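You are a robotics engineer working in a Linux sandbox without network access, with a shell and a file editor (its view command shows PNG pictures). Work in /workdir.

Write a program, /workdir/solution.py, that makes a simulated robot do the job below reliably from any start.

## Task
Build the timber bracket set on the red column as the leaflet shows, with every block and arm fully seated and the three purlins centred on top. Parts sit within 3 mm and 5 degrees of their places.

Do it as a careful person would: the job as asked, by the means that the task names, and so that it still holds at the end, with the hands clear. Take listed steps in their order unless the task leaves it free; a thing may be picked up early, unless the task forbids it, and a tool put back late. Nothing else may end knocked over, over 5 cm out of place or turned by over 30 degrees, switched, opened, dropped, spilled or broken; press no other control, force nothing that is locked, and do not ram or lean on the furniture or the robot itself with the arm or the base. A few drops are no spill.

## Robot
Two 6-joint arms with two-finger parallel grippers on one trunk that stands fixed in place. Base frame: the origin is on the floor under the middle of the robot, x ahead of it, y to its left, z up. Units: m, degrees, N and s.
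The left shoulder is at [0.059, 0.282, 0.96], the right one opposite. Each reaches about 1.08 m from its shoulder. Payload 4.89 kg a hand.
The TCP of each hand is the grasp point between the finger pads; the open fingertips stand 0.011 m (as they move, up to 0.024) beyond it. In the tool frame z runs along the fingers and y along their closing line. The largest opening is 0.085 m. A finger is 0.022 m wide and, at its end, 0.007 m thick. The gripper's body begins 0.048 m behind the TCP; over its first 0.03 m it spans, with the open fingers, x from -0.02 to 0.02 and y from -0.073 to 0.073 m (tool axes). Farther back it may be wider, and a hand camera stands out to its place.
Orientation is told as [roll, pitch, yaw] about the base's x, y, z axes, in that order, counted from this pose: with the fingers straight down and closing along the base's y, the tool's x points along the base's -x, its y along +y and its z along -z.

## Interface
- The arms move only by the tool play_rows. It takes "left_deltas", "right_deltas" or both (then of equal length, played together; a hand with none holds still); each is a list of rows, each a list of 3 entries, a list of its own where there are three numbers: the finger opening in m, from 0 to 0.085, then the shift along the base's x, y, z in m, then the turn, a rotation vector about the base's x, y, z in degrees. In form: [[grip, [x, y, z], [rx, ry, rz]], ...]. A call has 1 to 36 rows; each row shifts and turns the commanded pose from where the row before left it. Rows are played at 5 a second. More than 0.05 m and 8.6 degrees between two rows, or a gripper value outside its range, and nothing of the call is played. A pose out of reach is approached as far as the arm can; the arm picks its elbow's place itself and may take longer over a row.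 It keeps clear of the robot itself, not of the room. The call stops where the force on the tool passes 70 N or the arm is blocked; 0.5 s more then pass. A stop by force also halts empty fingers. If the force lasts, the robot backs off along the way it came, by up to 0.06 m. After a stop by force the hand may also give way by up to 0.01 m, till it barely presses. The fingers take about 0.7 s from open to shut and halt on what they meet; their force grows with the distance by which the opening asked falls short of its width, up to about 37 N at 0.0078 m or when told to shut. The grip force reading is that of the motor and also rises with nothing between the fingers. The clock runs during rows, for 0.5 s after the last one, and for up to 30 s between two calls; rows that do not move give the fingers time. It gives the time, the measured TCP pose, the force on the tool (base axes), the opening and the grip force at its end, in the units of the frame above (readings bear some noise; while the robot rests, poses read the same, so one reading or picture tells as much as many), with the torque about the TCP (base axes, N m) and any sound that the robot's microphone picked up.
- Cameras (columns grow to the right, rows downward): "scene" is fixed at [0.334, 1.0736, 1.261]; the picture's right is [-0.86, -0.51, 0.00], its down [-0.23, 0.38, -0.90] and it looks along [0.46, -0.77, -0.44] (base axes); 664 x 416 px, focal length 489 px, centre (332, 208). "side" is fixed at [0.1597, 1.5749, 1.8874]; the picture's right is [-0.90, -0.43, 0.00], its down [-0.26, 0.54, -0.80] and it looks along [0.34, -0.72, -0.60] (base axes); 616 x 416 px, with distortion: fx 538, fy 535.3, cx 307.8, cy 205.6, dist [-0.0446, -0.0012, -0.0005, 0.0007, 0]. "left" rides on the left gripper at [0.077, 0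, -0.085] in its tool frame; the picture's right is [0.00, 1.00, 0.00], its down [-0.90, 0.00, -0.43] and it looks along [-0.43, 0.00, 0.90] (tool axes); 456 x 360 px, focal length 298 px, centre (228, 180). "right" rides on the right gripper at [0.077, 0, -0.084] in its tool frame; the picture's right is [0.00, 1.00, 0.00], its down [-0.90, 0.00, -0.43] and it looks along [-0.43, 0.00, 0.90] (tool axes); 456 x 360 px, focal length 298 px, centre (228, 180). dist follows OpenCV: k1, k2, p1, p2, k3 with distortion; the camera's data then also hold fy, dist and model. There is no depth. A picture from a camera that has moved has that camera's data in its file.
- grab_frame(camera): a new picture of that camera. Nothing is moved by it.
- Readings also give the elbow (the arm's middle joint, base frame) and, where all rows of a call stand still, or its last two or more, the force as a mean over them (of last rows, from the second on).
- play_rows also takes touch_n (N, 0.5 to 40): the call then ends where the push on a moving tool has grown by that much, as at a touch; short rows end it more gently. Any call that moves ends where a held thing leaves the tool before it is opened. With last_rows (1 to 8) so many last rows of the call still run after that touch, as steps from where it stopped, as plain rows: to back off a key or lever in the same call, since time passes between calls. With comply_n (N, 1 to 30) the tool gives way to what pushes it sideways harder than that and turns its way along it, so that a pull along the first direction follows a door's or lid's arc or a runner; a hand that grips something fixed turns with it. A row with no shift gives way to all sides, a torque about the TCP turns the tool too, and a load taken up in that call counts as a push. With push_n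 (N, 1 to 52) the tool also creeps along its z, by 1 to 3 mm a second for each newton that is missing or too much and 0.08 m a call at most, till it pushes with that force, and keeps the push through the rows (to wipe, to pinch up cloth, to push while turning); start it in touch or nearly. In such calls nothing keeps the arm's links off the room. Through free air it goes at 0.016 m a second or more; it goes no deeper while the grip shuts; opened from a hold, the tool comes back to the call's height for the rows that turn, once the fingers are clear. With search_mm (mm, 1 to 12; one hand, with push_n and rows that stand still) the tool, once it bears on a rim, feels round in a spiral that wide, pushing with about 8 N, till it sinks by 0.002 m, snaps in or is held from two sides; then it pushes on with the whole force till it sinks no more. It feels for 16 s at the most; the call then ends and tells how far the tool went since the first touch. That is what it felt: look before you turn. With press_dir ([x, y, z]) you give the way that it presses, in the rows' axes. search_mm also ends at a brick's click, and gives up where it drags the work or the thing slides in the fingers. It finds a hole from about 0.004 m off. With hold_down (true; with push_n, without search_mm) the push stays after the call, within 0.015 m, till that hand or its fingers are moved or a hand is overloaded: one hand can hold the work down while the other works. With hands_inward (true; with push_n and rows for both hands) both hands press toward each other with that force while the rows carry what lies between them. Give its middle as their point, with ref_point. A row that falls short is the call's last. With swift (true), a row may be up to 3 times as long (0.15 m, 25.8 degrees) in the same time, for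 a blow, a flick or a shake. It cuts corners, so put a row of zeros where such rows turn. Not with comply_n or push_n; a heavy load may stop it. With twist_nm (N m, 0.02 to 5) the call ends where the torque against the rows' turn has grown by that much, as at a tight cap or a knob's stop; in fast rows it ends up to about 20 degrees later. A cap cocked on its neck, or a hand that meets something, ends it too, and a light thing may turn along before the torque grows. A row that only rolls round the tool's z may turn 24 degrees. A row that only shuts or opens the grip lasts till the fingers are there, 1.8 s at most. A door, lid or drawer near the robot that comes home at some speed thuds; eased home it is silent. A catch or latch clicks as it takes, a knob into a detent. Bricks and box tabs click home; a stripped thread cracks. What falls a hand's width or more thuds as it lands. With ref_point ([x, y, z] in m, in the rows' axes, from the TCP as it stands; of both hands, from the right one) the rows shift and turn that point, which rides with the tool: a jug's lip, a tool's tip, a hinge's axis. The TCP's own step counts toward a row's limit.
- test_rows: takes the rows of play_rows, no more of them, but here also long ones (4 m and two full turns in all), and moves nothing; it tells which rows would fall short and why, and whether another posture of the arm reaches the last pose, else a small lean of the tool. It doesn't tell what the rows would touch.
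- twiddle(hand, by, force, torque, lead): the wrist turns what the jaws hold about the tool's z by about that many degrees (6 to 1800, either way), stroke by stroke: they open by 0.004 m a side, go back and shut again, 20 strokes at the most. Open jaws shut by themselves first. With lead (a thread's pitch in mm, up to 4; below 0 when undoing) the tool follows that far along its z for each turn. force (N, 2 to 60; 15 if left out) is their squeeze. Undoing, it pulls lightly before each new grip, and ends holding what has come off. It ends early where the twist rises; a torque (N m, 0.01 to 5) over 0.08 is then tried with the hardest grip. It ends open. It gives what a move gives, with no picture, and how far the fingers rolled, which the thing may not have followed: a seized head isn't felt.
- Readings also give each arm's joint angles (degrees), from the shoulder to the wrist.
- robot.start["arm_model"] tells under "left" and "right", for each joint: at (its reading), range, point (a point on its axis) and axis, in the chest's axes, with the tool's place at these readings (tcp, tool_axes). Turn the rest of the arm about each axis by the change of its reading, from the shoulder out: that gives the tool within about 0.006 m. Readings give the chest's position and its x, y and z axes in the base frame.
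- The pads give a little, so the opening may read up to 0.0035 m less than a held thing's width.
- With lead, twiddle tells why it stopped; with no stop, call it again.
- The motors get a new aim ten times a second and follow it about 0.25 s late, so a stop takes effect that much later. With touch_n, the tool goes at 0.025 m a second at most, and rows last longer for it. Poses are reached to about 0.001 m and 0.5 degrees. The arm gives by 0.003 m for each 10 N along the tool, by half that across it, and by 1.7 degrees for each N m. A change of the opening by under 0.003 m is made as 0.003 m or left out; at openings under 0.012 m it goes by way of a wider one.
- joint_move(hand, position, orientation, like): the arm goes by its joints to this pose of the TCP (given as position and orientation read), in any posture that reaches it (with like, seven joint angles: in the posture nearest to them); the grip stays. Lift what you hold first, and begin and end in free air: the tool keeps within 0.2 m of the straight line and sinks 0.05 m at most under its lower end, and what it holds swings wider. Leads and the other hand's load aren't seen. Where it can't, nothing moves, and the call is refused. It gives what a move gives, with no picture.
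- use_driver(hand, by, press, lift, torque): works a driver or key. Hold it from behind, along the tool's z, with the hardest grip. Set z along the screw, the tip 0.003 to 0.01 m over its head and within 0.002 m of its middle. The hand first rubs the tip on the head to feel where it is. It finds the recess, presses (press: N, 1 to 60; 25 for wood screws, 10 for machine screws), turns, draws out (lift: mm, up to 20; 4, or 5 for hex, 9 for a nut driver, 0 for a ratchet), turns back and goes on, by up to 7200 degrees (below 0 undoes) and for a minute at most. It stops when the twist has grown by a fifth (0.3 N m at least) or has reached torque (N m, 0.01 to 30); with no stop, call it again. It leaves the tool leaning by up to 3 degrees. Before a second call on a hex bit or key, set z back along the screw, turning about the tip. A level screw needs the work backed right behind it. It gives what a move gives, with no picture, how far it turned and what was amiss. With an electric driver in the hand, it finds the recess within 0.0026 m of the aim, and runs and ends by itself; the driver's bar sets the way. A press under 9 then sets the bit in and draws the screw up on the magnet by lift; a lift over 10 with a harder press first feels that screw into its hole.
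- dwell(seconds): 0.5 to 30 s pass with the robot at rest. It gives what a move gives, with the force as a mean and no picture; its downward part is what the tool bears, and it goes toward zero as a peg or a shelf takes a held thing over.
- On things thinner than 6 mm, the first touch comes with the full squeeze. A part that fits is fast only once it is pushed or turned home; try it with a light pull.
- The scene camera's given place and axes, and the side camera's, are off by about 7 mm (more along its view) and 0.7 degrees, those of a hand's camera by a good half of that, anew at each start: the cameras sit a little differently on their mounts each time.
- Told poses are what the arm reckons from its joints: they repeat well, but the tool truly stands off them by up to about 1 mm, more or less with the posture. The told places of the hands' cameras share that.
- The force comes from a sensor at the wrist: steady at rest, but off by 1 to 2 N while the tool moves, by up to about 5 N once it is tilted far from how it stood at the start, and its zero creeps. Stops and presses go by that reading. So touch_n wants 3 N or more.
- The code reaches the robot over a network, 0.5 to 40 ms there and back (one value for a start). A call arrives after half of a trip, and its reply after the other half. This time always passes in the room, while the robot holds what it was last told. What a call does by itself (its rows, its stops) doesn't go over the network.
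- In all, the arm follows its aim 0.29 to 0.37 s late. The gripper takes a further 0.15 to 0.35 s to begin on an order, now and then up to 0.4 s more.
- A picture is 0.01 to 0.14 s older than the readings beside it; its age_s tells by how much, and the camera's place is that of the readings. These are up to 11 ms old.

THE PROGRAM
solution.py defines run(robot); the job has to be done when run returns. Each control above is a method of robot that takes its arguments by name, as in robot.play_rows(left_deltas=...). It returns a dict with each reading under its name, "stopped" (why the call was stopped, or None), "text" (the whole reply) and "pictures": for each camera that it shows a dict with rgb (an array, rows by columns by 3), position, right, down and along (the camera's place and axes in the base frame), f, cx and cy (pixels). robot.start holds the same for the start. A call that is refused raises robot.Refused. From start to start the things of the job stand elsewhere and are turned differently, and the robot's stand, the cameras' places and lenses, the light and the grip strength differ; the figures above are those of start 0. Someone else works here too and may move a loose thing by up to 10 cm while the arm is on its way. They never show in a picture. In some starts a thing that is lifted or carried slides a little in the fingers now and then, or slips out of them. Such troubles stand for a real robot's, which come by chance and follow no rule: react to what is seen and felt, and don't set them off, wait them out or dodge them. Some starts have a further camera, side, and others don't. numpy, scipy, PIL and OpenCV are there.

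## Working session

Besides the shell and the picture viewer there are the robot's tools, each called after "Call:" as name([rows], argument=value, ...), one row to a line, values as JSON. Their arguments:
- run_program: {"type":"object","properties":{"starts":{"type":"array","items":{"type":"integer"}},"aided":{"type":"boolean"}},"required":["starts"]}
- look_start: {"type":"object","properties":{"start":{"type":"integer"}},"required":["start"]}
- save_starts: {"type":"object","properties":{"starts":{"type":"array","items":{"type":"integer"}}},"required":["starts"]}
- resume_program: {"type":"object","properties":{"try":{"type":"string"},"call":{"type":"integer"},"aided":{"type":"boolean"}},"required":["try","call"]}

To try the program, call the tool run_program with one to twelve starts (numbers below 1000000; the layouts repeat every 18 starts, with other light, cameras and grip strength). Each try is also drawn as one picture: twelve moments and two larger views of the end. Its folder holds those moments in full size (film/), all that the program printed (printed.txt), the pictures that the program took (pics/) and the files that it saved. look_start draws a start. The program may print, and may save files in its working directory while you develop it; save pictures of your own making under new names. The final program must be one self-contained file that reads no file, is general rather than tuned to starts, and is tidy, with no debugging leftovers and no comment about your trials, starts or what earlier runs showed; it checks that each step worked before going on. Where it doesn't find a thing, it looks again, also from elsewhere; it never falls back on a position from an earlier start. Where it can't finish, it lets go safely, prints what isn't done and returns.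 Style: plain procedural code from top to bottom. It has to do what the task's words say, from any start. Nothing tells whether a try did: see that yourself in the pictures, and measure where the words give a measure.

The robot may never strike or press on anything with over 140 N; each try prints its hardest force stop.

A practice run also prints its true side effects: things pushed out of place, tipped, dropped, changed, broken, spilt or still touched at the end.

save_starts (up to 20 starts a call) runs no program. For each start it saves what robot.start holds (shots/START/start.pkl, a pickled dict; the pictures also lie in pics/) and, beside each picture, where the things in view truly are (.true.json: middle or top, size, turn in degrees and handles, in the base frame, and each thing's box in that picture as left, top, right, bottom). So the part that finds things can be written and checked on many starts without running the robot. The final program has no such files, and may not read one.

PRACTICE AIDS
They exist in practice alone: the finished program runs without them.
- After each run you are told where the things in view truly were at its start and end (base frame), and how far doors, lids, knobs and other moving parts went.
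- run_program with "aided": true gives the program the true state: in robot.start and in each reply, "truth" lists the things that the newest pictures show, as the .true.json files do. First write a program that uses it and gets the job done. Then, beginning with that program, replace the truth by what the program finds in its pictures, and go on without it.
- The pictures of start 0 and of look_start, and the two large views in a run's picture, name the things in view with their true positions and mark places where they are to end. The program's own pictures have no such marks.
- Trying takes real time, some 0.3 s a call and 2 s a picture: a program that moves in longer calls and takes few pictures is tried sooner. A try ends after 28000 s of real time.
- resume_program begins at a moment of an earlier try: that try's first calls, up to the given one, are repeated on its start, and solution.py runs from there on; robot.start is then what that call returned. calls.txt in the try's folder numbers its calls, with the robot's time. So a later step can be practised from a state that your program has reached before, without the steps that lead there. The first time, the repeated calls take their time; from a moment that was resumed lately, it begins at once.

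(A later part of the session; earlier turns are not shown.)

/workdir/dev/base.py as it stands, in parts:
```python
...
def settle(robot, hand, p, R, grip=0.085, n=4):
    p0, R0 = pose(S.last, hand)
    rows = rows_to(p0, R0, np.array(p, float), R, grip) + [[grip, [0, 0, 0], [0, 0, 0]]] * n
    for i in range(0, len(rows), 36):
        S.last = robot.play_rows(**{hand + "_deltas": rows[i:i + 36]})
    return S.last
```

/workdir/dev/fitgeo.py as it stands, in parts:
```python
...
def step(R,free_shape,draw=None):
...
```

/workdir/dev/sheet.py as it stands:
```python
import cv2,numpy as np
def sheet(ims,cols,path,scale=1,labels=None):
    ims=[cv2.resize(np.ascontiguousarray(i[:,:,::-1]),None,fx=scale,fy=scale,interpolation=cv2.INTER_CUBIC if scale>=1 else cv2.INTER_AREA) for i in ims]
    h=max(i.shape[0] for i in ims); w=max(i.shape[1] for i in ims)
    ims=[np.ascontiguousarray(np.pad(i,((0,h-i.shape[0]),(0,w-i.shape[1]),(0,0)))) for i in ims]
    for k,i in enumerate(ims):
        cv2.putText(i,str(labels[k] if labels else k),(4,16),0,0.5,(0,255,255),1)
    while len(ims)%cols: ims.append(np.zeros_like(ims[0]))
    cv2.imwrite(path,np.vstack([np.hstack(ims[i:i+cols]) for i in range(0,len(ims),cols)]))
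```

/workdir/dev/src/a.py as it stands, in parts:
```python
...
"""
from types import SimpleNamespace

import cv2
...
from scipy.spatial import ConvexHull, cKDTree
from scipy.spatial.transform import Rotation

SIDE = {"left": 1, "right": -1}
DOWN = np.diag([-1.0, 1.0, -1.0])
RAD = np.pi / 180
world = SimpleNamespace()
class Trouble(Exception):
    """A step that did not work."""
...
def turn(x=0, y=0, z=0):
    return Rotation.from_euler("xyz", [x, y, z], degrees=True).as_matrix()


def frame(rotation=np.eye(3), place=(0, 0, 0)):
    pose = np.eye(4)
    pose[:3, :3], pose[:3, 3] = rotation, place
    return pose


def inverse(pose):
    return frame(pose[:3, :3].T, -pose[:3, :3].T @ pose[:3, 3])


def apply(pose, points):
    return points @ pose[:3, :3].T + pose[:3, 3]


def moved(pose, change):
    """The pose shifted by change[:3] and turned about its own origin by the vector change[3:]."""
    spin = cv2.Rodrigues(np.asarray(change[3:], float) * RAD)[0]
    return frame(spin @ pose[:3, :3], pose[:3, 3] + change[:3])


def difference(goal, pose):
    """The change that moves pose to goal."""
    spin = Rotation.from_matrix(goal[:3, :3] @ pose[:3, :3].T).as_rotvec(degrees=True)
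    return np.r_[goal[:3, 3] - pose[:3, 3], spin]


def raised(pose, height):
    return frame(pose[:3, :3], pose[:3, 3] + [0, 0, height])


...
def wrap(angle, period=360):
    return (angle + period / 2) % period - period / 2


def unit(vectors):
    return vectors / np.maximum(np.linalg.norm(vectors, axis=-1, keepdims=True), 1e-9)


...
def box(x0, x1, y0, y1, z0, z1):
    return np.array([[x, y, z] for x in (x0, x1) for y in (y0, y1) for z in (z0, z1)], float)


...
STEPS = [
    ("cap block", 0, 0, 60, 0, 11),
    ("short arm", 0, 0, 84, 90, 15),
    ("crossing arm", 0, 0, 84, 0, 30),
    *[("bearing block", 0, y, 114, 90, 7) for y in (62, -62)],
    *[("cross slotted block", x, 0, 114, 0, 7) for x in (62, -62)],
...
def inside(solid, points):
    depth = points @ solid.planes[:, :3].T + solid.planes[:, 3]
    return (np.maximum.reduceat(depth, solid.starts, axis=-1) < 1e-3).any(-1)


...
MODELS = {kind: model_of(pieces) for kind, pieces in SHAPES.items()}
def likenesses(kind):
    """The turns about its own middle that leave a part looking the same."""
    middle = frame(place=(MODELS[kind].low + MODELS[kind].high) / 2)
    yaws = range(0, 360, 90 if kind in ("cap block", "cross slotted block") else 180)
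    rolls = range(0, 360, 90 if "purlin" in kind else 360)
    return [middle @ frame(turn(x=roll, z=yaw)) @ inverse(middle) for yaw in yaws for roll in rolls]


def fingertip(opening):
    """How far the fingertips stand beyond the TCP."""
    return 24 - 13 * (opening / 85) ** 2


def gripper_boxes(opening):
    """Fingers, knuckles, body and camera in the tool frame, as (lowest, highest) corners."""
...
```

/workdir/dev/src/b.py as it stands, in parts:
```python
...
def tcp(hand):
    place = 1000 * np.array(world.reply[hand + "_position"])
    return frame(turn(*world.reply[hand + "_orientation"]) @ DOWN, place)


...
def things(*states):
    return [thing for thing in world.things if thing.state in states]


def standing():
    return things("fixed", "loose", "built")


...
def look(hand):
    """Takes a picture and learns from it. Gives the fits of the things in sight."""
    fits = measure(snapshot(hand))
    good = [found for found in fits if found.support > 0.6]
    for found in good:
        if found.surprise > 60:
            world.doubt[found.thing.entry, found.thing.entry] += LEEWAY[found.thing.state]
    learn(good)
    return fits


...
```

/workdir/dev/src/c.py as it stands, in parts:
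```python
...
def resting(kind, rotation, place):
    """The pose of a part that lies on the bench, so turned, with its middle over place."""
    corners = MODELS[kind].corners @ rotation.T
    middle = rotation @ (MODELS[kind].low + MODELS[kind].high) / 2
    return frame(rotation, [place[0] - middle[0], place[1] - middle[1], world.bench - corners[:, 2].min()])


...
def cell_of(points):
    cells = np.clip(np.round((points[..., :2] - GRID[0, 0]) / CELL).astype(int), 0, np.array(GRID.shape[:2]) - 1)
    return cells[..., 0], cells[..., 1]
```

```bash
cd /workdir/dev && sed -i 's/found.surprise > 60/found.surprise > 25/' src/b.py && cat > src/d.py <<'E'


# ---------------------------------------------------------------- reach and clearance

def shoulder_of(hand):
    return np.array([60, 420 * SIDE[hand], 960.0])


def posture(hand, tool):
    """The arm's azimuth, the wrist's twist, the stretch from shoulder to wrist, and points along the arm."""
    shoulder, wrist = shoulder_of(hand), tool[:3, 3] - 242.1 * tool[:3, 2]
    x, y, _ = wrist - shoulder
    azimuth = np.arctan2(y, x) + SIDE[hand] * np.arcsin(133.3 / max(np.hypot(x, y), 134))
    across = np.array([-np.sin(azimuth), np.cos(azimuth), 0])
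    link = unit(np.cross(tool[:3, 2], across))
    forearm = wrist - 99.7 * link + SIDE[hand] * 133.3 * across
    stretch, along = np.linalg.norm(forearm - shoulder), unit(forearm - shoulder)
    part = (425 ** 2 - 392.2 ** 2 + stretch ** 2) / (2 * stretch)
    elbow = shoulder + part * along + np.sqrt(max(425 ** 2 - part ** 2, 0)) * np.cross(along, across)
    points = [wrist + 70 * tool[:3, 2], wrist, wrist - 99.7 * link, *np.linspace(forearm, elbow, 6)]
    return SimpleNamespace(azimuth=azimuth / RAD, stretch=stretch, points=np.array(points),
                           twist=np.arctan2(link @ tool[:3, 1], -link @ tool[:3, 0]) / RAD)


def strain(hand, tool):
    """How near a pose is to the arm's limits: 0 well within them, 1 at them."""
    arm = posture(hand, tool)
    return max(0, (arm.stretch - 770) / 38, (abs(arm.twist) - 160) / 12)


def obstacles(leaving=None):
    return np.vstack([apply(thing.pose, MODELS[thing.kind].body) for thing in standing() if thing is not leaving])


def gap_to(boxes, pose, points):
    """How far boxes, given in the frame pose, stay from points and from the bench with all that is charted."""
    local = apply(inverse(pose), points)
    local = local[((local > boxes[:, 0].min(0) - 30) & (local < boxes[:, 1].max(0) + 30)).all(1), None]
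    corners = apply(pose, np.vstack([box(*each.T.ravel()) for each in boxes]))
    return min(np.maximum(boxes[:, 0] - local, local - boxes[:, 1]).max(-1).min(initial=30),
               (corners[:, 2] - world.bench - world.rise[cell_of(corners)]).min())


def clearance(hand, tool, opening, points):
    arm = posture(hand, tool).points
    return min(gap_to(gripper_boxes(opening), tool, points), cdist(arm, points[::5]).min() - 60,
               (arm[:, 2] - world.bench - world.rise[cell_of(arm)]).min() - 85)


def bounds_of(thing):
    return np.array([[MODELS[thing.kind].low, MODELS[thing.kind].high]])


# ---------------------------------------------------------------- moving

def play(hand, poses, opening, still=3, **options):
    """Leads the tool through poses and lets it settle. Gives why it was stopped, or None."""
    poses = [tcp(hand), *poses] + [poses[-1]] * still
    steps = [difference(b, a) for a, b in zip(poses, poses[1:])]
    rows = [[float(opening) / 1000, (step[:3] / 1000).tolist(), step[3:].tolist()] for step in steps]
    for first in range(0, len(rows), 36):
        world.reply = world.robot.play_rows(**{hand + "_deltas": rows[first:first + 36]}, **options)
        if world.reply["stopped"]:
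            return world.reply["stopped"]
    return None


def heading(hand, tool):
    """The tool's yaw, counted on as the wrist winds."""
    arm = posture(hand, tool)
    wound = arm.azimuth + arm.twist
    return wound + wrap(np.arctan2(-tool[0, 1], tool[1, 1]) / RAD - wound)


def leg(hand, start, end, stride=45):
    """Poses along a straight way; the wrist turns the way that its range allows."""
    first, last = heading(hand, start), heading(hand, end)
    upright = turn(z=-first) @ start[:3, :3]
    lean = Rotation.from_matrix(turn(z=-last) @ end[:3, :3] @ upright.T).as_rotvec()
    count = int(max(np.linalg.norm(end[:3, 3] - start[:3, 3]) / stride,
                    (abs(last - first) + np.linalg.norm(lean) / RAD) / 8.3)) + 1
    return [frame(turn(z=first + part * (last - first)) @ cv2.Rodrigues(part * lean)[0] @ upright,
                  start[:3, 3] + part * (end[:3, 3] - start[:3, 3])) for part in np.arange(1, count + 1) / count]


def drawn_in(hand, tool, distance):
    return frame(tool[:3, :3], tool[:3, 3] + distance * unit((shoulder_of(hand) - tool[:3, 3]) * [1, 1, 0]))


def route(hand, goal, opening):
    """The lowest and shortest way to a pose that is within reach and clear of everything."""
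    start, points, load = tcp(hand), obstacles(), world.arms[hand].held

    def gap(tool):
        room = clearance(hand, tool, opening, points)
        return min(room, gap_to(bounds_of(load), tool @ load.pose, points)) if load else room

    least = min(14, gap(goal) - 1)
    ways = product((0, 30, 60, 110, 170, 240), (0, 30, 60, 110, 170, 240), (0, 70, 160), (0, 70, 160))
    for rise, fall, back, ahead in sorted(ways, key=lambda way: np.dot(way, (1.1, 1, 1.5, 1.5))):
        ends = raised(start, rise), raised(goal, fall)
        corners = [start, ends[0], drawn_in(hand, ends[0], back), drawn_in(hand, ends[1], ahead), ends[1], goal]
        if any(posture(hand, tool).stretch > 813 or gap(tool) < least for tool in corners[1:5]):
            continue
        legs = [leg(hand, a, b) for a, b in zip(corners, corners[1:]) if not np.allclose(a, b)]
        level = [tool for a, b in zip(corners[1:4], corners[2:5]) for tool in leg(hand, a, b, 20)]
        if all(posture(hand, tool).stretch < 813 and gap(tool) >= least for tool in level):
            return [tool for poses in legs for tool in poses + poses[-1:]] or [goal]
    raise Trouble("there is no free way")


def travel(hand, goal, opening):
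    stopped = play(hand, route(hand, goal, opening), opening)
    if stopped:
        raise Trouble(f"the {hand} arm was stopped: {stopped}")


def shift(hand, change, opening, stride=45, **options):
    return play(hand, leg(hand, tcp(hand), moved(tcp(hand), np.array(change, float)), stride), opening, **options)


def rest_pose(hand):
    return frame(turn(z=20 * SIDE[hand]) @ DOWN, (480, 480 * SIDE[hand], world.bench + 320))


def make_way_for(hand):
    """Parks the other arm."""
    other = "left" if hand == "right" else "right"
    if np.linalg.norm(tcp(other)[:3, 3] - rest_pose(other)[:3, 3]) > 30:
        travel(other, rest_pose(other), 85)


def viewpoint(hand, spot, distance, twist, tilt):
    """The tool pose whose camera looks at a spot, drawn toward the shoulder as far as the reach asks."""
    x, y, _ = spot - shoulder_of(hand)
    axes = turn(y=tilt, z=np.arctan2(y, x) / RAD + SIDE[hand] * (10 + twist)) @ DOWN
    tool = frame(axes, spot - axes @ apply(world.arms[hand].eye, np.array([0, 0, distance])))
    while posture(hand, tool).stretch > 800:
        tool = drawn_in(hand, tool, 10)
    return tool


# ---------------------------------------------------------------- choosing a grasp

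def grasps_of(kind):
    """Grasps across a part, as tool poses in its frame, the best first."""
    model, grasps = MODELS[kind], []
    width = 2 * model.high[1]
    tip = fingertip(width)
    pad = np.array([[x, width / 2 - 0.4, tip - z] for x in np.arange(-10, 11, 2.5) for z in np.arange(1, 35, 1.5)])
    offsets = (0, 14, -14, 24, -24, 33, -33, 44, -44, 60, -60) if model.high[0] > 50 else (0, 4, -4)
    for tilt, offset, height in product(range(-48, 49, 6), offsets, (4, 8, 12, 18)):
        axes = turn(y=tilt) @ DOWN
        tool = frame(axes, [offset, 0, height + 11 * abs(np.sin(tilt * RAD))] - tip * axes[:, 2])
        touching = apply(tool, pad)[inside(model, apply(tool, pad))]
        area = 3.75 * len(touching)
        if area >= 70:
            off = touching[:, 0].mean()
            cost = abs(tilt - 18) / 12 + max(0, abs(tilt) - 30) / 6 + max(0, 260 - area) / 60 + abs(off) / 16 + (off < -5)
            grasps.append(SimpleNamespace(tool=tool, width=width, cost=cost))
    return sorted(grasps, key=lambda grasp: grasp.cost)


GRASPS = {kind: grasps_of(kind) for kind in MODELS if kind != "column"}


def effort(hand, tool, openings, points):
    """What speaks against standing at a grasp with one of these openings, and the opening to take."""
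    load = max(strain(hand, tool), strain(hand, raised(tool, 35)))
    if load > 1 or tool[2, 2] > -0.55:
        return np.inf, None
    costs = [3 * load + 0.4 * k + (max(0, 6 - gap) / 2 if gap > 1.5 else np.inf)
             for k, gap in enumerate(clearance(hand, tool, opening, points) for opening in openings)]
    return min(costs), openings[np.argmin(costs)]


def plan_move(thing, start, goal, hands=SIDE, points=None):
    """The best hand and grasp to carry a part from start to goal (None: only to take it), or None."""
    points, best = obstacles(thing) if points is None else points, SimpleNamespace(cost=np.inf)
    starts, goals = ([pose @ twin for twin in likenesses(thing.kind)] if pose is not None else []
                     for pose in (start, goal))
    for grasp, hand in product(GRASPS[thing.kind], hands):
        if grasp.cost > best.cost:
            break
        put_cost, end = min(((effort(hand, pose @ grasp.tool, [grasp.width + 7], points)[0], pose) for pose in goals),
                            key=lambda entry: entry[0], default=(0, None))
        for twin, pose in zip(likenesses(thing.kind), starts if grasp.cost + put_cost < best.cost else []):
            cost, opening = effort(hand, pose @ grasp.tool, [grasp.width + 16, grasp.width + 8], points)
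            if grasp.cost + put_cost + cost < best.cost:
                best = SimpleNamespace(cost=grasp.cost + put_cost + cost, hand=hand, grasp=grasp, opening=opening,
                                       twin=twin, goal=end)
    return best if best.cost < np.inf else None


def free_spots(thing, near):
    """Upright poses on free bench that the finished set will not overhang, the nearest first."""
    points, centre = obstacles(thing), world.column.pose[:2, 3]
    places = GRID[::12, ::12][world.free[::12, ::12]]
    places = places[np.linalg.norm(places - centre, axis=1) > 190]
    room = cv2.erode(world.free.astype(np.uint8), np.ones((13, 13))) > 0
    for place in sorted(places, key=lambda place: np.linalg.norm(place - near)):
        for yaw in (0, 45, 90, 135):
            pose = resting(thing.kind, turn(z=yaw), place)
            if room[cell_of(apply(pose, MODELS[thing.kind].body))].all() \
                    and gap_to(bounds_of(thing), raised(pose, 30), points + [0, 0, 30]) > 22:
                yield pose
E
python3 - <<'E'
s=open('/workdir/dev/src/a.py').read()
s=s.replace("from types import SimpleNamespace\n","from itertools import islice, product\nfrom types import SimpleNamespace\n").replace("from scipy.spatial.transform","from scipy.spatial.distance import cdist\nfrom scipy.spatial.transform")
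open('/workdir/dev/src/a.py','w').write(s)
s=open('/workdir/dev/off.py').read().replace("'abc'","'abcd'")
s+='''
def restore(s):
    vars(world).update(pickle.load(open(f'/workdir/dev/w{s}.pkl','rb')))
'''
open('/workdir/dev/off.py','w').write(s)
E
cat > t8.py <<'E'
from off import *
def desc(p):
    if p is None: return 'NONE'
    g=p.grasp.tool; tip=g[:3,3]+fingertip(p.grasp.width)*g[:3,2]
    return '%s t%d o%d h%d c%.1f%s'%(p.hand[0].upper(),round(np.arctan2(-g[0,2],-g[2,2])/RAD),round(tip[0]),tip[2],p.cost,'n' if p.opening<p.grasp.width+10 else '')
for s in eval(sys.argv[1]):
    restore(s); t0=time.time(); out=[]
    for kind,x,y,z,yaw,entry in STEPS:
        t=min([t for t in things('loose') if t.kind==kind],key=lambda t:np.linalg.norm(t.pose[:2,3]-world.column.pose[:2,3]))
        seat=world.column.pose@frame(turn(z=yaw),(x,y,z))
        p=plan_move(t,t.pose,seat)
        out.append(desc(p)+('' if p else ' %s %s take:%s'%(kind,t.pose[:2,3].round(),desc(plan_move(t,t.pose,None)))))
        t.pose=seat; t.state='built'
    print(s,world.column.pose[:2,3].round(),'%.0fs'%(time.time()-t0),' | '.join(out),flush=True)
E
export OMP_NUM_THREADS=1 OPENBLAS_NUM_THREADS=1; python3 t8.py "(0,1,2)"; python3 - <<'E'
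from off import *
for r in (8,):
    log=pickle.load(open('/workdir/runs/008_start0/log.pkl','rb')); r=log[15][2]; world.reply=r
    p=posture('left',tcp('left')); print(r['left_joint angles'],r['left_elbow'],p.twist,p.points[-1])
for s in (0,3,5):
    world.reply=r=pickle.load(open(f'/workdir/shots/{s}/start.pkl','rb'))
    for h in SIDE: p=posture(h,tcp(h)); print(r[h+'_joint angles'],r[h+'_elbow'],p.twist,p.azimuth,p.points[-1])
E
```

```text
0 [820. 160.] 6s L t18 o-4 h11 c0.1 | L t18 o44 h15 c3.0 | R t18 o44 h15 c3.0 | NONE bearing block [933. 106.] take:NONE | L t18 o-4 h11 c0.1 | L t18 o4 h7 c1.7 | R t18 o4 h7 c1.7 | L t-24 o-14 h16 c7.2 | R t18 o14 h15 c1.7 | L t18 o0 h7 c0.7 | L t12 o-33 h14 c3.4 | L t18 o-4 h11 c0.1 | L t18 o-4 h11 c0.1 | L t24 o-4 h8 c0.7 | R t30 o4 h9 c2.4 | NONE bearing block [ 888. -321.] take:R t18 o-4 h11 c0.1 | R t18 o0 h7 c0.3 | L t18 o0 h7 c0.5 | L t18 o0 h7 c0.4 | L t18 o0 h7 c0.4
1 [820.  10.] 4s L t18 o-4 h11 c0.1 | R t18 o44 h15 c3.0 | L t18 o44 h15 c3.0 | R t24 o-4 h8 c0.5 | R t24 o-4 h8 c3.4 | R t30 o4 h9 c5.5 | R t30 o4 h9 c5.4 | L t30 o14 h17 c2.9 | R t0 o24 h18 c3.0 | L t18 o0 h7 c1.5n | L t18 o24 h11 c3.0 | L t30 o-4 h9 c1.1 | R t18 o-4 h11 c0.1 | R t30 o-4 h9 c1.4 | R t18 o-4 h11 c0.7 | R t30 o-4 h9 c2.3 | R t18 o-4 h11 c0.1 | L t30 o0 h9 c3.0 | L t18 o0 h7 c0.4 | R t24 o14 h8 c1.9
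2 [770.  60.] 3s L t18 o-4 h11 c0.1 | L t6 o24 h19 c3.7 | R t18 o44 h15 c3.0 | L t12 o-4 h10 c1.5 | L t18 o-4 h11 c0.1 | R t18 o4 h7 c1.7 | R t18 o4 h7 c3.8 | L t30 o24 h17 c3.0 | R t18 o14 h15 c1.7 | L t18 o0 h7 c0.7 | L t18 o-33 h15 c3.1 | L t6 o0 h9 c1.1 | R t18 o-4 h7 c0.4 | R t18 o-4 h11 c0.4 | R t18 o-4 h11 c0.1 | L t24 o-4 h8 c0.6 | R t18 o-4 h11 c0.1 | L t18 o0 h7 c0.4 | L t18 o0 h7 c0.4 | L t18 o0 h7 c0.4
[9.3, 49.1, 0.0, 59.6, 108.6, 90.0, 9.7] [0.376, 0.3609, 1.2379] -9.808784625634104 [ 377.27  367.99 1237.95]
[0.6, 15.0, 0.0, 80.0, 95.0, 90.0, 0.6] [0.1699, 0.412, 1.3709] -0.6874022128027563 -0.6874022128027563 [ 170.51  418.67 1370.38]
[11.5, 1.9, 0.0, 92.7, 94.7, 90.0, 11.6] [0.072, -0.41, 1.3849] 11.645686479974122 11.545669227083293 [  74.1  -417.12 1384.76]
[-5.9, -3.8, 0.0, 109.5, 105.7, 90.0, -5.9] [0.033, 0.41, 1.384] 5.735296827717128 5.735296827717128 [  32.49  417.24 1384.1 ]
[18.2, 9.9, 0.0, 91.7, 101.6, 89.9, 18.1] [0.1271, -0.3909, 1.3789] 18.24212223913202 18.24212223913202 [ 129.53 -397.08 1378.65]
[-0.3, 8.9, 0.0, 87.8, 96.6, 89.9, -0.3] [0.1259, 0.4132, 1.38] 0.26022876726034244 0.2602283709148155 [ 125.81  420.3  1379.87]
[0.3, 12.3, 0.0, 89.4, 101.8, 90.0, 0.4] [0.15, -0.4129, 1.375] 0.469368333991275 0.369368333991275 [ 150.58 -419.42 1375.24]
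```

```bash
cd /workdir/dev && sed -i 's/twist=np.arctan2(link @ tool\[:3, 1\], -link/twist=np.arctan2(-link @ tool[:3, 1], -link/' src/d.py && python3 - <<'E'
import pickle,numpy as np
np.set_printoptions(precision=2,suppress=True,linewidth=200)
for r in ('008','006'):
  log=pickle.load(open(f'/workdir/runs/{r}_start0/log.pkl','rb'))
  p0=np.r_[np.array(log[0][2]['left_position'])*1000,log[0][2]['left_orientation']]
  for e in log:
    if r=='006' and e[0] not in('axis0','axis5'): continue
    p=np.r_[np.array(e[2]['left_position'])*1000,e[2]['left_orientation']]-p0
    print(e[0],e[1][[0,1,5]],p[[0,1,2,3,4,5]],(p-e[1])[[0,1,5]])
E
```

```text
zero [0. 0. 0.] [0. 0. 0. 0. 0. 0.] [0. 0. 0.]
updown [ 0.01  0.54 -0.36] [-0.6  0.9  0.4  0.   0.  -0.5] [-0.61  0.36 -0.14]
updown [ 0.54 -0.23 -0.08] [ 0.2 -0.2  0.1  0.   0.   0. ] [-0.34  0.03  0.08]
updown [ 0.39 -0.11  0.05] [ 0.  -0.2  0.   0.   0.   0. ] [-0.39 -0.09 -0.05]
updown [-0.57  0.3   0.04] [-0.8  0.8  0.1  0.   0.   0. ] [-0.23  0.5  -0.04]
updown [-0.2   0.35 -0.2 ] [-0.9  0.7  0.2  0.   0.   0. ] [-0.7   0.35  0.2 ]
updown [-0.06 -0.44 -0.1 ] [-0.5 -0.6  0.2  0.   0.   0. ] [-0.44 -0.16  0.1 ]
updown [-0.36 -0.29  0.25] [-0.8 -0.6  0.1  0.   0.   0. ] [-0.44 -0.31 -0.25]
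updown [-0.26 -0.02  0.48] [-0.9 -0.6  0.1  0.   0.   0.5] [-0.64 -0.58  0.02]
updown [0.55 0.27 0.04] [0.2 0.  0.4 0.  0.  0. ] [-0.35 -0.27 -0.04]
updown [-0.27 -0.41  0.47] [-0.9 -0.5  0.   0.   0.   0.5] [-0.63 -0.09  0.03]
upfirst [ 0.02 -0.46  0.12] [-0.2 -0.5  0.1  0.   0.1  0. ] [-0.22 -0.04 -0.12]
upfirst [0.33 0.14 0.42] [-0.1 -0.2  0.1  0.   0.1  0.5] [-0.43 -0.34  0.08]
upfirst [-0.55  0.03 -0.04] [-0.7  0.   0.3  0.   0.1  0. ] [-0.15 -0.03  0.04]
upfirst [-0.53  0.17  0.35] [-0.6 -0.1  0.2  0.   0.2  0.5] [-0.07 -0.27  0.15]
upfirst [ 0.11 -0.29  0.34] [-0.2 -0.1  0.1  0.   0.2  0.5] [-0.31  0.19  0.16]
upfirst [0.01 0.01 0.25] [-0.4  0.  -0.2  0.   0.2  0.5] [-0.41 -0.01  0.25]
upfirst [-0.42  0.38  0.18] [-1.2  0.7  0.1  0.   0.1  0. ] [-0.78  0.32 -0.18]
upfirst [ 0.34 -0.37  0.3 ] [-0.1 -0.3  0.2  0.   0.   0.5] [-0.44  0.07  0.2 ]
upfirst [-0.37 -0.5   0.36] [-1.  -0.9  0.3  0.   0.   0.5] [-0.63 -0.4   0.14]
upfirst [ 0.43  0.45 -0.03] [0.3 0.5 0.5 0.  0.  0. ] [-0.13  0.05  0.03]
twist [-0.27 -0.59  0.15] [-0.7 -0.9  0.2  0.   0.   0.2] [-0.43 -0.31  0.05]
twist [ 0.26  0.4  -0.22] [-0.2  0.5  0.1  0.   0.   0. ] [-0.46  0.1   0.22]
twist [-0.34  0.17  0.31] [-0.4  0.4  0.2  0.  -0.1  0.5] [-0.06  0.23  0.19]
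twist [ 0.56 -0.42 -0.02] [ 0.  -0.6  0.2  0.  -0.1  0. ] [-0.56 -0.18  0.02]
twist [ 0.47 -0.09  0.09] [ 0.1 -0.7  0.1  0.  -0.1  0. ] [-0.37 -0.61 -0.09]
twist [-0.57  0.21  0.42] [-0.8  0.5  0.1  0.  -0.1  0.7] [-0.23  0.29  0.28]
twist [0.39 0.46 0.16] [-0.1  1.   0.4  0.  -0.1  0.3] [-0.49  0.54  0.14]
twist [-0.31  0.32 -0.29] [-0.9  0.4  0.5  0.  -0.2 -0.2] [-0.59  0.08  0.09]
twist [ 0.4  -0.52  0.33] [-0.3 -0.3  0.4  0.  -0.1  0.4] [-0.7   0.22  0.07]
twist [-0.4  -0.15 -0.18] [-0.9  0.4  0.1  0.  -0.2 -0.3] [-0.5   0.55 -0.12]
side [ 0.23 -0.39 -0.1 ] [ 0.2  0.1  0.4 -0.1 -0.2 -0.3] [-0.03  0.49 -0.2 ]
side [-0.59 -0.29 -0.08] [-0.4 -0.2  0.3 -0.1 -0.2 -0.3] [ 0.19  0.09 -0.22]
side [-0.47  0.16 -0.12] [-0.8  0.1 -0.2 -0.1 -0.2 -0.3] [-0.33 -0.06 -0.18]
side [ 0.27  0.18 -0.07] [-0.4  0.6  0.1 -0.1 -0.2 -0.3] [-0.67  0.42 -0.23]
side [0.44 0.16 0.31] [ 0.   0.9  0.2  0.  -0.2  0.2] [-0.44  0.74 -0.11]
side [-0.19  0.05 -0.3 ] [-0.9  0.3  0.3  0.  -0.2 -0.3] [-0.71  0.25  0.  ]
side [ 0.6  -0.31 -0.24] [ 0.4  0.   0.1  0.  -0.2 -0.3] [-0.2   0.31 -0.06]
side [-0.51 -0.29  0.26] [-0.3 -0.2 -0.1  0.  -0.2  0.2] [ 0.21  0.09 -0.06]
side [ 0.24 -0.45 -0.12] [-0.3  0.   0.   0.  -0.2  0.2] [-0.54  0.45  0.32]
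side [-0.09  0.2  -0.04] [-0.3  0.3 -0.1  0.  -0.2  0.2] [-0.21  0.1   0.24]
slow [0.1  0.41 0.23] [-0.2  0.2  0.2  0.  -0.2  0.2] [-0.3  -0.21 -0.03]
slow [-0.16 -0.06 -0.13] [-0.5  0.1  0.5  0.  -0.2  0.2] [-0.34  0.16  0.33]
slow [-0.47 -0.36 -0.22] [-0.3 -0.7  0.8  0.  -0.2 -0.4] [ 0.17 -0.34 -0.18]
slow [-0.22 -0.22  0.08] [-0.5 -0.8  1.1  0.  -0.2  0.1] [-0.28 -0.58  0.02]
slow [0.57 0.33 0.29] [ 0.2 -0.4  1.3  0.  -0.2  0.1] [-0.37 -0.73 -0.19]
slow [0.31 0.12 0.42] [ 0.7  0.   1.4  0.  -0.2  0.1] [ 0.39 -0.12 -0.32]
slow [ 0.23  0.   -0.42] [ 0.6  0.   1.4  0.  -0.2 -0.4] [ 0.37 -0.    0.02]
slow [-0.01 -0.34 -0.37] [ 0.3 -0.1  1.8  0.  -0.2 -0.4] [ 0.31  0.24 -0.03]
slow [ 0.01  0.34 -0.2 ] [ 0.1  1.   1.9  0.  -0.2 -0.4] [ 0.09  0.66 -0.2 ]
slow [ 0.32  0.03 -0.35] [ 0.   0.9  1.9  0.  -0.2 -0.4] [-0.32  0.87 -0.05]
purez [ 0.32  0.03 -0.35] [ 0.   0.9  1.9  0.  -0.2 -0.4] [-0.32  0.87 -0.05]
purez [ 0.32  0.03 -0.35] [-0.1  0.8  2.2  0.  -0.2 -0.4] [-0.42  0.77 -0.05]
purez [ 0.32  0.03 -0.35] [-0.2  0.8  2.4  0.  -0.2 -0.4] [-0.52  0.77 -0.05]
purez [ 0.32  0.03 -0.35] [-0.2  0.7  2.   0.  -0.2 -0.4] [-0.52  0.67 -0.05]
purez [ 0.32  0.03 -0.35] [-0.1  0.8  2.3  0.  -0.2 -0.4] [-0.42  0.77 -0.05]
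purez [ 0.32  0.03 -0.35] [-0.2  0.7  2.2  0.  -0.2 -0.4] [-0.52  0.67 -0.05]
axis0 [0.25 0.   0.  ] [ 0.  -0.1  0.   0.   0.   0. ] [-0.25 -0.1   0.  ]
axis0 [0.5 0.  0. ] [0. 0. 0. 0. 0. 0.] [-0.5  0.   0. ]
axis0 [0.75 0.   0.  ] [ 1.   0.5 -0.2  0.   0.   0. ] [0.25 0.5  0.  ]
axis0 [1. 0. 0.] [ 1.   0.4 -0.1  0.   0.   0. ] [0.  0.4 0. ]
axis0 [1.25 0.   0.  ] [ 1.   0.4 -0.1  0.   0.   0. ] [-0.25  0.4   0.  ]
axis0 [1.5 0.  0. ] [ 1.   0.4 -0.1  0.   0.   0. ] [-0.5  0.4  0. ]
axis0 [1.75 0.   0.  ] [ 1.6 -0.4 -0.1  0.   0.   0. ] [-0.15 -0.4   0.  ]
axis0 [2. 0. 0.] [ 1.6 -0.4 -0.1  0.   0.   0. ] [-0.4 -0.4  0. ]
axis0 [2.25 0.   0.  ] [2.3 0.1 0.2 0.  0.  0. ] [0.05 0.1  0.  ]
axis0 [2.5 0.  0. ] [2.3 0.1 0.2 0.  0.  0. ] [-0.2  0.1  0. ]
axis0 [2.75 0.   0.  ] [2.2 0.1 0.2 0.  0.  0. ] [-0.55  0.1   0.  ]
axis0 [3. 0. 0.] [2.3 0.1 0.2 0.  0.  0. ] [-0.7  0.1  0. ]
axis0 [3.25 0.   0.  ] [2.2 0.1 0.2 0.  0.  0. ] [-1.05  0.1   0.  ]
axis0 [3.5 0.  0. ] [2.2 0.1 0.2 0.  0.  0. ] [-1.3  0.1  0. ]
axis0 [3.25 0.   0.  ] [2.2 0.1 0.2 0.  0.  0. ] [-1.05  0.1   0.  ]
axis0 [3. 0. 0.] [2.3 0.1 0.2 0.  0.  0. ] [-0.7  0.1  0. ]
axis0 [2.75 0.   0.  ] [2.2 0.1 0.2 0.  0.  0. ] [-0.55  0.1   0.  ]
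axis0 [2.5 0.  0. ] [2.3 0.1 0.2 0.  0.  0. ] [-0.2  0.1  0. ]
axis0 [2.25 0.   0.  ] [2.2 0.1 0.2 0.  0.  0. ] [-0.05  0.1   0.  ]
axis0 [2. 0. 0.] [2.2 0.1 0.2 0.  0.  0. ] [0.2 0.1 0. ]
axis0 [1.75 0.   0.  ] [2.3 0.1 0.2 0.  0.  0. ] [0.55 0.1  0.  ]
axis0 [1.5 0.  0. ] [ 1.6 -0.5  0.1  0.   0.   0. ] [ 0.1 -0.5  0. ]
axis0 [1.25 0.   0.  ] [ 1.6 -0.5  0.1  0.   0.   0. ] [ 0.35 -0.5   0.  ]
axis0 [1. 0. 0.] [1.  0.5 0.2 0.  0.  0. ] [0.  0.5 0. ]
axis0 [0.75 0.   0.  ] [1.  0.5 0.1 0.  0.  0. ] [0.25 0.5  0.  ]
axis0 [0.5 0.  0. ] [1.  0.5 0.1 0.  0.  0. ] [0.5 0.5 0. ]
axis0 [0.25 0.   0.  ] [ 0.2 -0.3  0.2  0.   0.   0. ] [-0.05 -0.3   0.  ]
axis0 [0. 0. 0.] [ 0.1 -0.3  0.1  0.   0.   0. ] [ 0.1 -0.3  0. ]
axis5 [0.   0.   0.15] [ 0.2 -0.1  0.2  0.   0.   0. ] [ 0.2  -0.1  -0.15]
axis5 [0.  0.  0.3] [ 0.2 -0.1  0.2  0.   0.   0.5] [ 0.2 -0.1  0.2]
axis5 [0.   0.   0.45] [ 0.2 -0.1  0.2  0.   0.   0.5] [ 0.2  -0.1   0.05]
axis5 [0.  0.  0.6] [ 0.2 -0.1  0.2  0.   0.   0.5] [ 0.2 -0.1 -0.1]
axis5 [0.   0.   0.75] [ 0.2 -0.1  0.2  0.   0.   0.5] [ 0.2  -0.1  -0.25]
axis5 [0.  0.  0.9] [ 0.2 -0.1  0.3  0.   0.   1. ] [ 0.2 -0.1  0.1]
axis5 [0.   0.   1.05] [ 0.2 -0.1  0.3  0.   0.   1. ] [ 0.2  -0.1  -0.05]
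axis5 [0.  0.  1.2] [ 0.2 -0.1  0.2  0.   0.   1. ] [ 0.2 -0.1 -0.2]
axis5 [0.   0.   1.05] [ 0.2 -0.1  0.2  0.   0.   1. ] [ 0.2  -0.1  -0.05]
axis5 [0.  0.  0.9] [ 0.2 -0.1  0.2  0.   0.   1. ] [ 0.2 -0.1  0.1]
axis5 [0.   0.   0.75] [ 0.2 -0.1  0.3  0.   0.   1. ] [ 0.2  -0.1   0.25]
axis5 [0.  0.  0.6] [ 0.2 -0.1  0.3  0.   0.   0.5] [ 0.2 -0.1 -0.1]
axis5 [0.   0.   0.45] [ 0.2 -0.1  0.3  0.   0.   0.5] [ 0.2  -0.1   0.05]
axis5 [0.  0.  0.3] [ 0.2 -0.1  0.3  0.   0.   0.5] [ 0.2 -0.1  0.2]
axis5 [0.   0.   0.15] [ 0.2 -0.1  0.3  0.   0.   0. ] [ 0.2  -0.1  -0.15]
axis5 [ 0.  0. -0.] [ 0.2 -0.1  0.3  0.   0.   0. ] [ 0.2 -0.1  0. ]
```

```bash
cd /workdir && sed -n '1,/^def run/p' runs/008_start0/solution.py | head -n -1 > solution.py && cat >> solution.py <<'E'
def run(robot):
    S.last = robot.start
    log = []
    rng = np.random.default_rng(2)
    def play(tag, rows, still=3, **kw):
        rows = [np.array(d, float) for d in rows] + [np.zeros(6)] * still
        S.last = robot.play_rows(left_deltas=[[0.085, (d[:3] / 1000).tolist(), d[3:].tolist()] for d in rows], **kw)
        log.append((tag, np.array(rows), {k: v for k, v in S.last.items() if k != "pictures"}))
    settle(robot, "left", [0.82, 0.16, 0.90], rpy(0, 0, 0))
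    play("zero", [np.zeros(6)])
    x, y, z = np.eye(6)[:3]
    for i in range(8): play("x1", [1.0 * x * (1 if i < 4 else -1)])
    for i in range(8): play("x2", [2.0 * x * (1 if i < 4 else -1)])
    for i in range(8): play("x2.3", [2.3 * x * (1 if i < 4 else -1)])
    for i in range(8): play("y2.3", [2.3 * y * (1 if i < 4 else -1)])
    for i in range(8): play("x5.3", [5.3 * x * (1 if i < 4 else -1)])
    for i in range(16): play("z.3", [.3 * z * (1 if i < 8 else -1)])
    for i in range(6): play("same", [8 * z, -8 * z])
    for i in range(6): play("samex", [5 * x, -5 * x])
    for i in range(20): play("A", [8 * z + .15 * x * (1 if i < 10 else -1), -8 * z])
    for i in range(20): play("Ay", [8 * z + .15 * y * (1 if i < 10 else -1), -8 * z])
    for i in range(20): play("B", [8 * z, -8 * z + .15 * y * (1 if i < 10 else -1)])
    for i in range(20): play("S", [5 * x, -5 * x + .15 * y * (1 if i < 10 else -1)])
    for i in range(12): play("L", [30 * z + .15 * y * (1 if i < 6 else -1), 0 * z, -30 * z])
    pickle.dump(log, open("log.pkl", "wb"))
E
head -5 solution.py; grep -c pickle solution.py
```

```text
import numpy as np, cv2, pickle
from scipy.spatial.transform import Rotation as Rot
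DOWN = np.diag([-1.0, 1.0, -1.0])
def pose(r, hand):
    return np.array(r[hand + "_position"]), Rot.from_euler("xyz", r[hand + "_orientation"], degrees=True).as_matrix() @ DOWN
2
```

Call:
run_program(starts=[0])

```text
start 0: the program ran to its end; ended at 248 s after 162 calls; force stops 0; side effects: none; picture: runs/011_start0/film.png
truly, at the start (base frame, m): large cap block middle [0.966, 0.535, 0.759], turned 172.0 degrees; short bracket arm middle [0.927, 0.287, 0.758], turned 158.0 degrees; crossing bracket arm middle [0.687, 0.088, 0.758], turned 131.0 degrees; cross slotted block middle [0.75, -0.254, 0.751], turned 112.0 degrees; cross slotted block middle [0.718, -0.053, 0.751], turned -73.0 degrees; bearing block middle [0.674, -0.119, 0.751], turned -169.0 degrees; bearing block middle [0.996, -0.245, 0.751], turned 137.0 degrees; long bracket arm middle [0.796, 0.419, 0.759], turned 5.0 degrees; short bracket arm middle [0.981, 0.015, 0.758], turned -16.0 degrees; short bracket arm middle [0.841, -0.195, 0.758], turned 115.0 degrees; beaked cross beam middle [0.801, 0.485, 0.755], turned 1.0 degrees; bearing block middle [0.678, -0.198, 0.751], turned 111.0 degrees; bearing block middle [0.803, -0.059, 0.751], turned 31.0 degrees; bearing block middle [0.817, 0.007, 0.751], turned -120.0 degrees; bearing block middle [0.933, 0.106, 0.751], turned 163.0 degrees; bearing block middle [0.888, -0.32, 0.751], turned -128.0 degrees
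truly, at the end (base frame, m): large cap block middle [0.966, 0.535, 0.759], turned 172.0 degrees; short bracket arm middle [0.927, 0.287, 0.758], turned 158.0 degrees; crossing bracket arm middle [0.687, 0.088, 0.758], turned 131.0 degrees; cross slotted block middle [0.75, -0.254, 0.751], turned 112.0 degrees; cross slotted block middle [0.718, -0.053, 0.751], turned -73.0 degrees; bearing block middle [0.674, -0.119, 0.751], turned -169.0 degrees; bearing block middle [0.996, -0.245, 0.751], turned 137.0 degrees; long bracket arm middle [0.796, 0.419, 0.759], turned 5.0 degrees; short bracket arm middle [0.981, 0.015, 0.758], turned -16.0 degrees; short bracket arm middle [0.841, -0.195, 0.758], turned 115.0 degrees; beaked cross beam middle [0.801, 0.485, 0.755], turned 1.0 degrees; bearing block middle [0.678, -0.198, 0.751], turned 111.0 degrees; bearing block middle [0.803, -0.059, 0.751], turned 31.0 degrees; bearing block middle [0.817, 0.007, 0.751], turned -120.0 degrees; bearing block middle [0.933, 0.106, 0.751], turned 163.0 degrees; bearing block middle [0.888, -0.32, 0.751], turned -128.0 degrees
```

```bash
cd /workdir/dev && python3 - <<'E'
import pickle,numpy as np,itertools
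log=pickle.load(open('/workdir/runs/011_start0/log.pkl','rb'))
P=np.array([np.array(e[2]['left_position'])*1000 for e in log]); P-=P[0]
C=np.cumsum([e[1].sum(0)[:3] for e in log],0)
for tag,g in itertools.groupby(range(len(log)),key=lambda i:log[i][0]):
    g=list(g); print(tag)
    for nm,A in(('cmd',C[g][:,np.ptp(C[g],axis=0).argmax()]),('ex',(P-C)[g,0]),('ey',(P-C)[g,1]),('ez',(P-C)[g,2])): print('  %3s'%nm,' '.join('%5.2f'%v for v in A))
E
```

```text
zero
  cmd  0.00
   ex  0.00
   ey  0.00
   ez  0.00
x1
  cmd  1.00  2.00  3.00  4.00  3.00  2.00  1.00  0.00
   ex -1.00 -0.60 -0.40 -0.40 -0.50 -0.30 -0.50  0.50
   ey  0.00  0.00  0.10 -0.20  0.10 -0.50  0.00  0.00
   ez  0.00 -0.10  0.00  0.10  0.10  0.20  0.30  0.20
x2
  cmd  2.00  4.00  6.00  8.00  6.00  4.00  2.00  0.00
   ex -0.30  0.00 -0.60  0.10 -0.30  0.10  0.00 -0.30
   ey -0.50 -0.30 -0.40 -0.40 -0.40 -0.10 -0.30 -0.40
   ez  0.30  0.20  0.20  0.30  0.40  0.00  0.00  0.10
x2.3
  cmd  2.30  4.60  6.90  9.20  6.90  4.60  2.30  0.00
   ex -0.30 -0.30 -0.30 -0.50 -0.50 -0.40 -0.40  0.10
   ey -0.20  0.00  0.00  0.30  0.10  0.00 -0.20  0.10
   ez  0.20  0.20  0.00  0.10  0.00  0.20  0.10 -0.10
y2.3
  cmd  2.30  4.60  6.90  9.20  6.90  4.60  2.30  0.00
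   ex -0.20 -0.20 -0.30 -0.70 -0.60 -0.20 -0.10  0.00
   ey  0.10 -0.20 -0.10 -0.20  0.00 -0.10  0.00 -0.20
   ez  0.10  0.10  0.00 -0.20  0.00 -0.10 -0.10  0.00
x5.3
  cmd  5.30 10.60 15.90 21.20 15.90 10.60  5.30 -0.00
   ex -0.20 -0.20 -0.80 -0.20 -0.10 -0.00 -0.20 -0.20
   ey -0.10  0.00  0.40 -0.40  0.00 -0.20  0.10  0.30
   ez  0.10  0.40  0.60  0.00  0.30  0.00 -0.30  0.70
z.3
  cmd  0.30  0.60  0.90  1.20  1.50  1.80  2.10  2.40  2.10  1.80  1.50  1.20  0.90  0.60  0.30 -0.00
   ex -0.10 -0.10 -0.10 -0.30 -0.20 -0.20  0.00 -0.10  0.00 -0.10 -0.10 -0.10 -0.10  0.00 -0.10 -0.10
   ey  0.30  0.30  0.30  0.30  0.30  0.30  0.20  0.20  0.20  0.10  0.00  0.00  0.00  0.10  0.10  0.10
   ez  0.40  0.10 -0.20  0.40  0.10 -0.20  0.50  0.20  0.50  0.80  0.20  0.50  0.80 -0.10  0.20  0.50
same
  cmd -0.00 -0.00 -0.00 -0.00 -0.00 -0.00
   ex -0.20 -0.40 -0.70 -0.70  0.00 -0.20
   ey  0.10  0.00  0.00  0.00  0.50  0.40
   ez  0.60  0.00  0.10  0.50  0.10  0.20
samex
  cmd -0.00 -0.00 -0.00 -0.00 -0.00 -0.00
   ex -0.40  0.00 -0.10 -0.50 -0.40 -0.50
   ey  0.20  0.10  0.00  0.10  0.30  0.20
   ez  0.30  0.40  0.30 -0.10  0.10  0.00
A
  cmd  0.15  0.30  0.45  0.60  0.75  0.90  1.05  1.20  1.35  1.50  1.35  1.20  1.05  0.90  0.75  0.60  0.45  0.30  0.15 -0.00
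   ex -0.65 -1.20 -0.05 -0.40 -0.85 -0.40 -0.85 -1.20 -0.45 -0.80 -0.75 -0.70 -0.75 -0.90 -0.75 -0.80 -0.05 -0.30 -0.35 -0.50
   ey  0.20  0.20 -0.20 -0.20 -0.30  0.10  0.10  0.10 -0.10 -0.20 -0.10 -0.20 -0.20 -0.20 -0.30 -0.30  0.30  0.00 -0.10 -0.20
   ez  0.40  0.60  0.60  0.50  0.40  0.10  0.60  0.60  0.40  0.40  0.40  0.40  0.40  0.20  0.30  0.40  0.10  0.20  0.50  0.20
Ay
  cmd  0.15  0.30  0.45  0.60  0.75  0.90  1.05  1.20  1.35  1.50  1.35  1.20  1.05  0.90  0.75  0.60  0.45  0.30  0.15 -0.00
   ex -0.70 -0.20 -0.40 -0.50 -0.70 -0.30 -0.60 -0.70 -0.70  0.00 -0.60 -0.80 -0.90 -0.40  0.30  0.10 -0.20 -0.20 -0.50 -0.60
   ey -0.35  0.00 -0.25 -0.40 -0.55 -0.20 -0.45 -0.60 -0.75 -0.40 -0.45 -0.40 -0.05 -1.00 -0.15 -0.00  0.15  0.30  0.35  0.30
   ez  0.40  0.20  0.20  0.50  0.60  0.50  0.30  0.20  0.30  0.40  0.20  0.10  0.40  0.70  0.50  0.40  0.10  0.20  0.20  0.10
B
  cmd  0.15  0.30  0.45  0.60  0.75  0.90  1.05  1.20  1.35  1.50  1.35  1.20  1.05  0.90  0.75  0.60  0.45  0.30  0.15 -0.00
   ex -0.60 -0.80 -0.30 -0.50 -0.70 -0.90 -0.50 -0.70 -0.50 -0.60 -0.80 -0.70 -0.90  0.00  0.00 -0.10  0.10 -0.20 -0.40 -0.40
   ey  0.15 -0.10  0.35  0.10 -0.05 -0.30 -0.05 -0.30 -0.35 -0.60 -0.45 -0.30 -0.15  0.30  0.25  0.40 -0.55 -0.40 -0.35 -0.10
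   ez  0.40  0.50  0.40  0.40  0.20  0.20  0.30  0.20  0.20  0.30  0.50  0.40  0.30  0.60  0.60  0.90  0.80  0.60  0.30  0.30
S
  cmd  0.15  0.30  0.45  0.60  0.75  0.90  1.05  1.20  1.35  1.50  1.35  1.20  1.05  0.90  0.75  0.60  0.45  0.30  0.15 -0.00
   ex -0.30  0.20 -0.10  0.10 -0.40 -0.50 -0.20 -0.20 -0.10 -0.30 -0.40  0.10  0.10 -0.20 -0.60 -0.50  0.00 -0.40 -0.30  0.20
   ey  0.05 -0.20 -0.25 -0.60  0.05 -0.30  0.15 -0.20 -0.25 -0.50 -0.55 -0.50 -0.15 -0.40 -0.75 -0.30 -0.15 -0.20 -0.15  0.00
   ez  0.30  0.30 -0.10 -0.10  0.20  0.00  0.50  0.40  0.30 -0.10  0.20  0.30  0.10  0.20  0.60  0.40  0.30 -0.10 -0.10  0.00
L
  cmd  0.15  0.30  0.45  0.60  0.75  0.90  0.75  0.60  0.45  0.30  0.15 -0.00
   ex -0.40 -0.40  0.00 -0.20 -0.30 -0.30 -0.10 -0.20 -0.40 -0.20 -0.20 -0.30
   ey -0.25 -0.40 -0.35 -0.50 -0.35 -0.50 -0.35 -0.30 -0.15 -0.20 -0.25 -0.20
   ez  0.60  0.80  0.70  0.40  0.30  0.50  0.80  0.80  0.60  0.50  0.50  0.80
```

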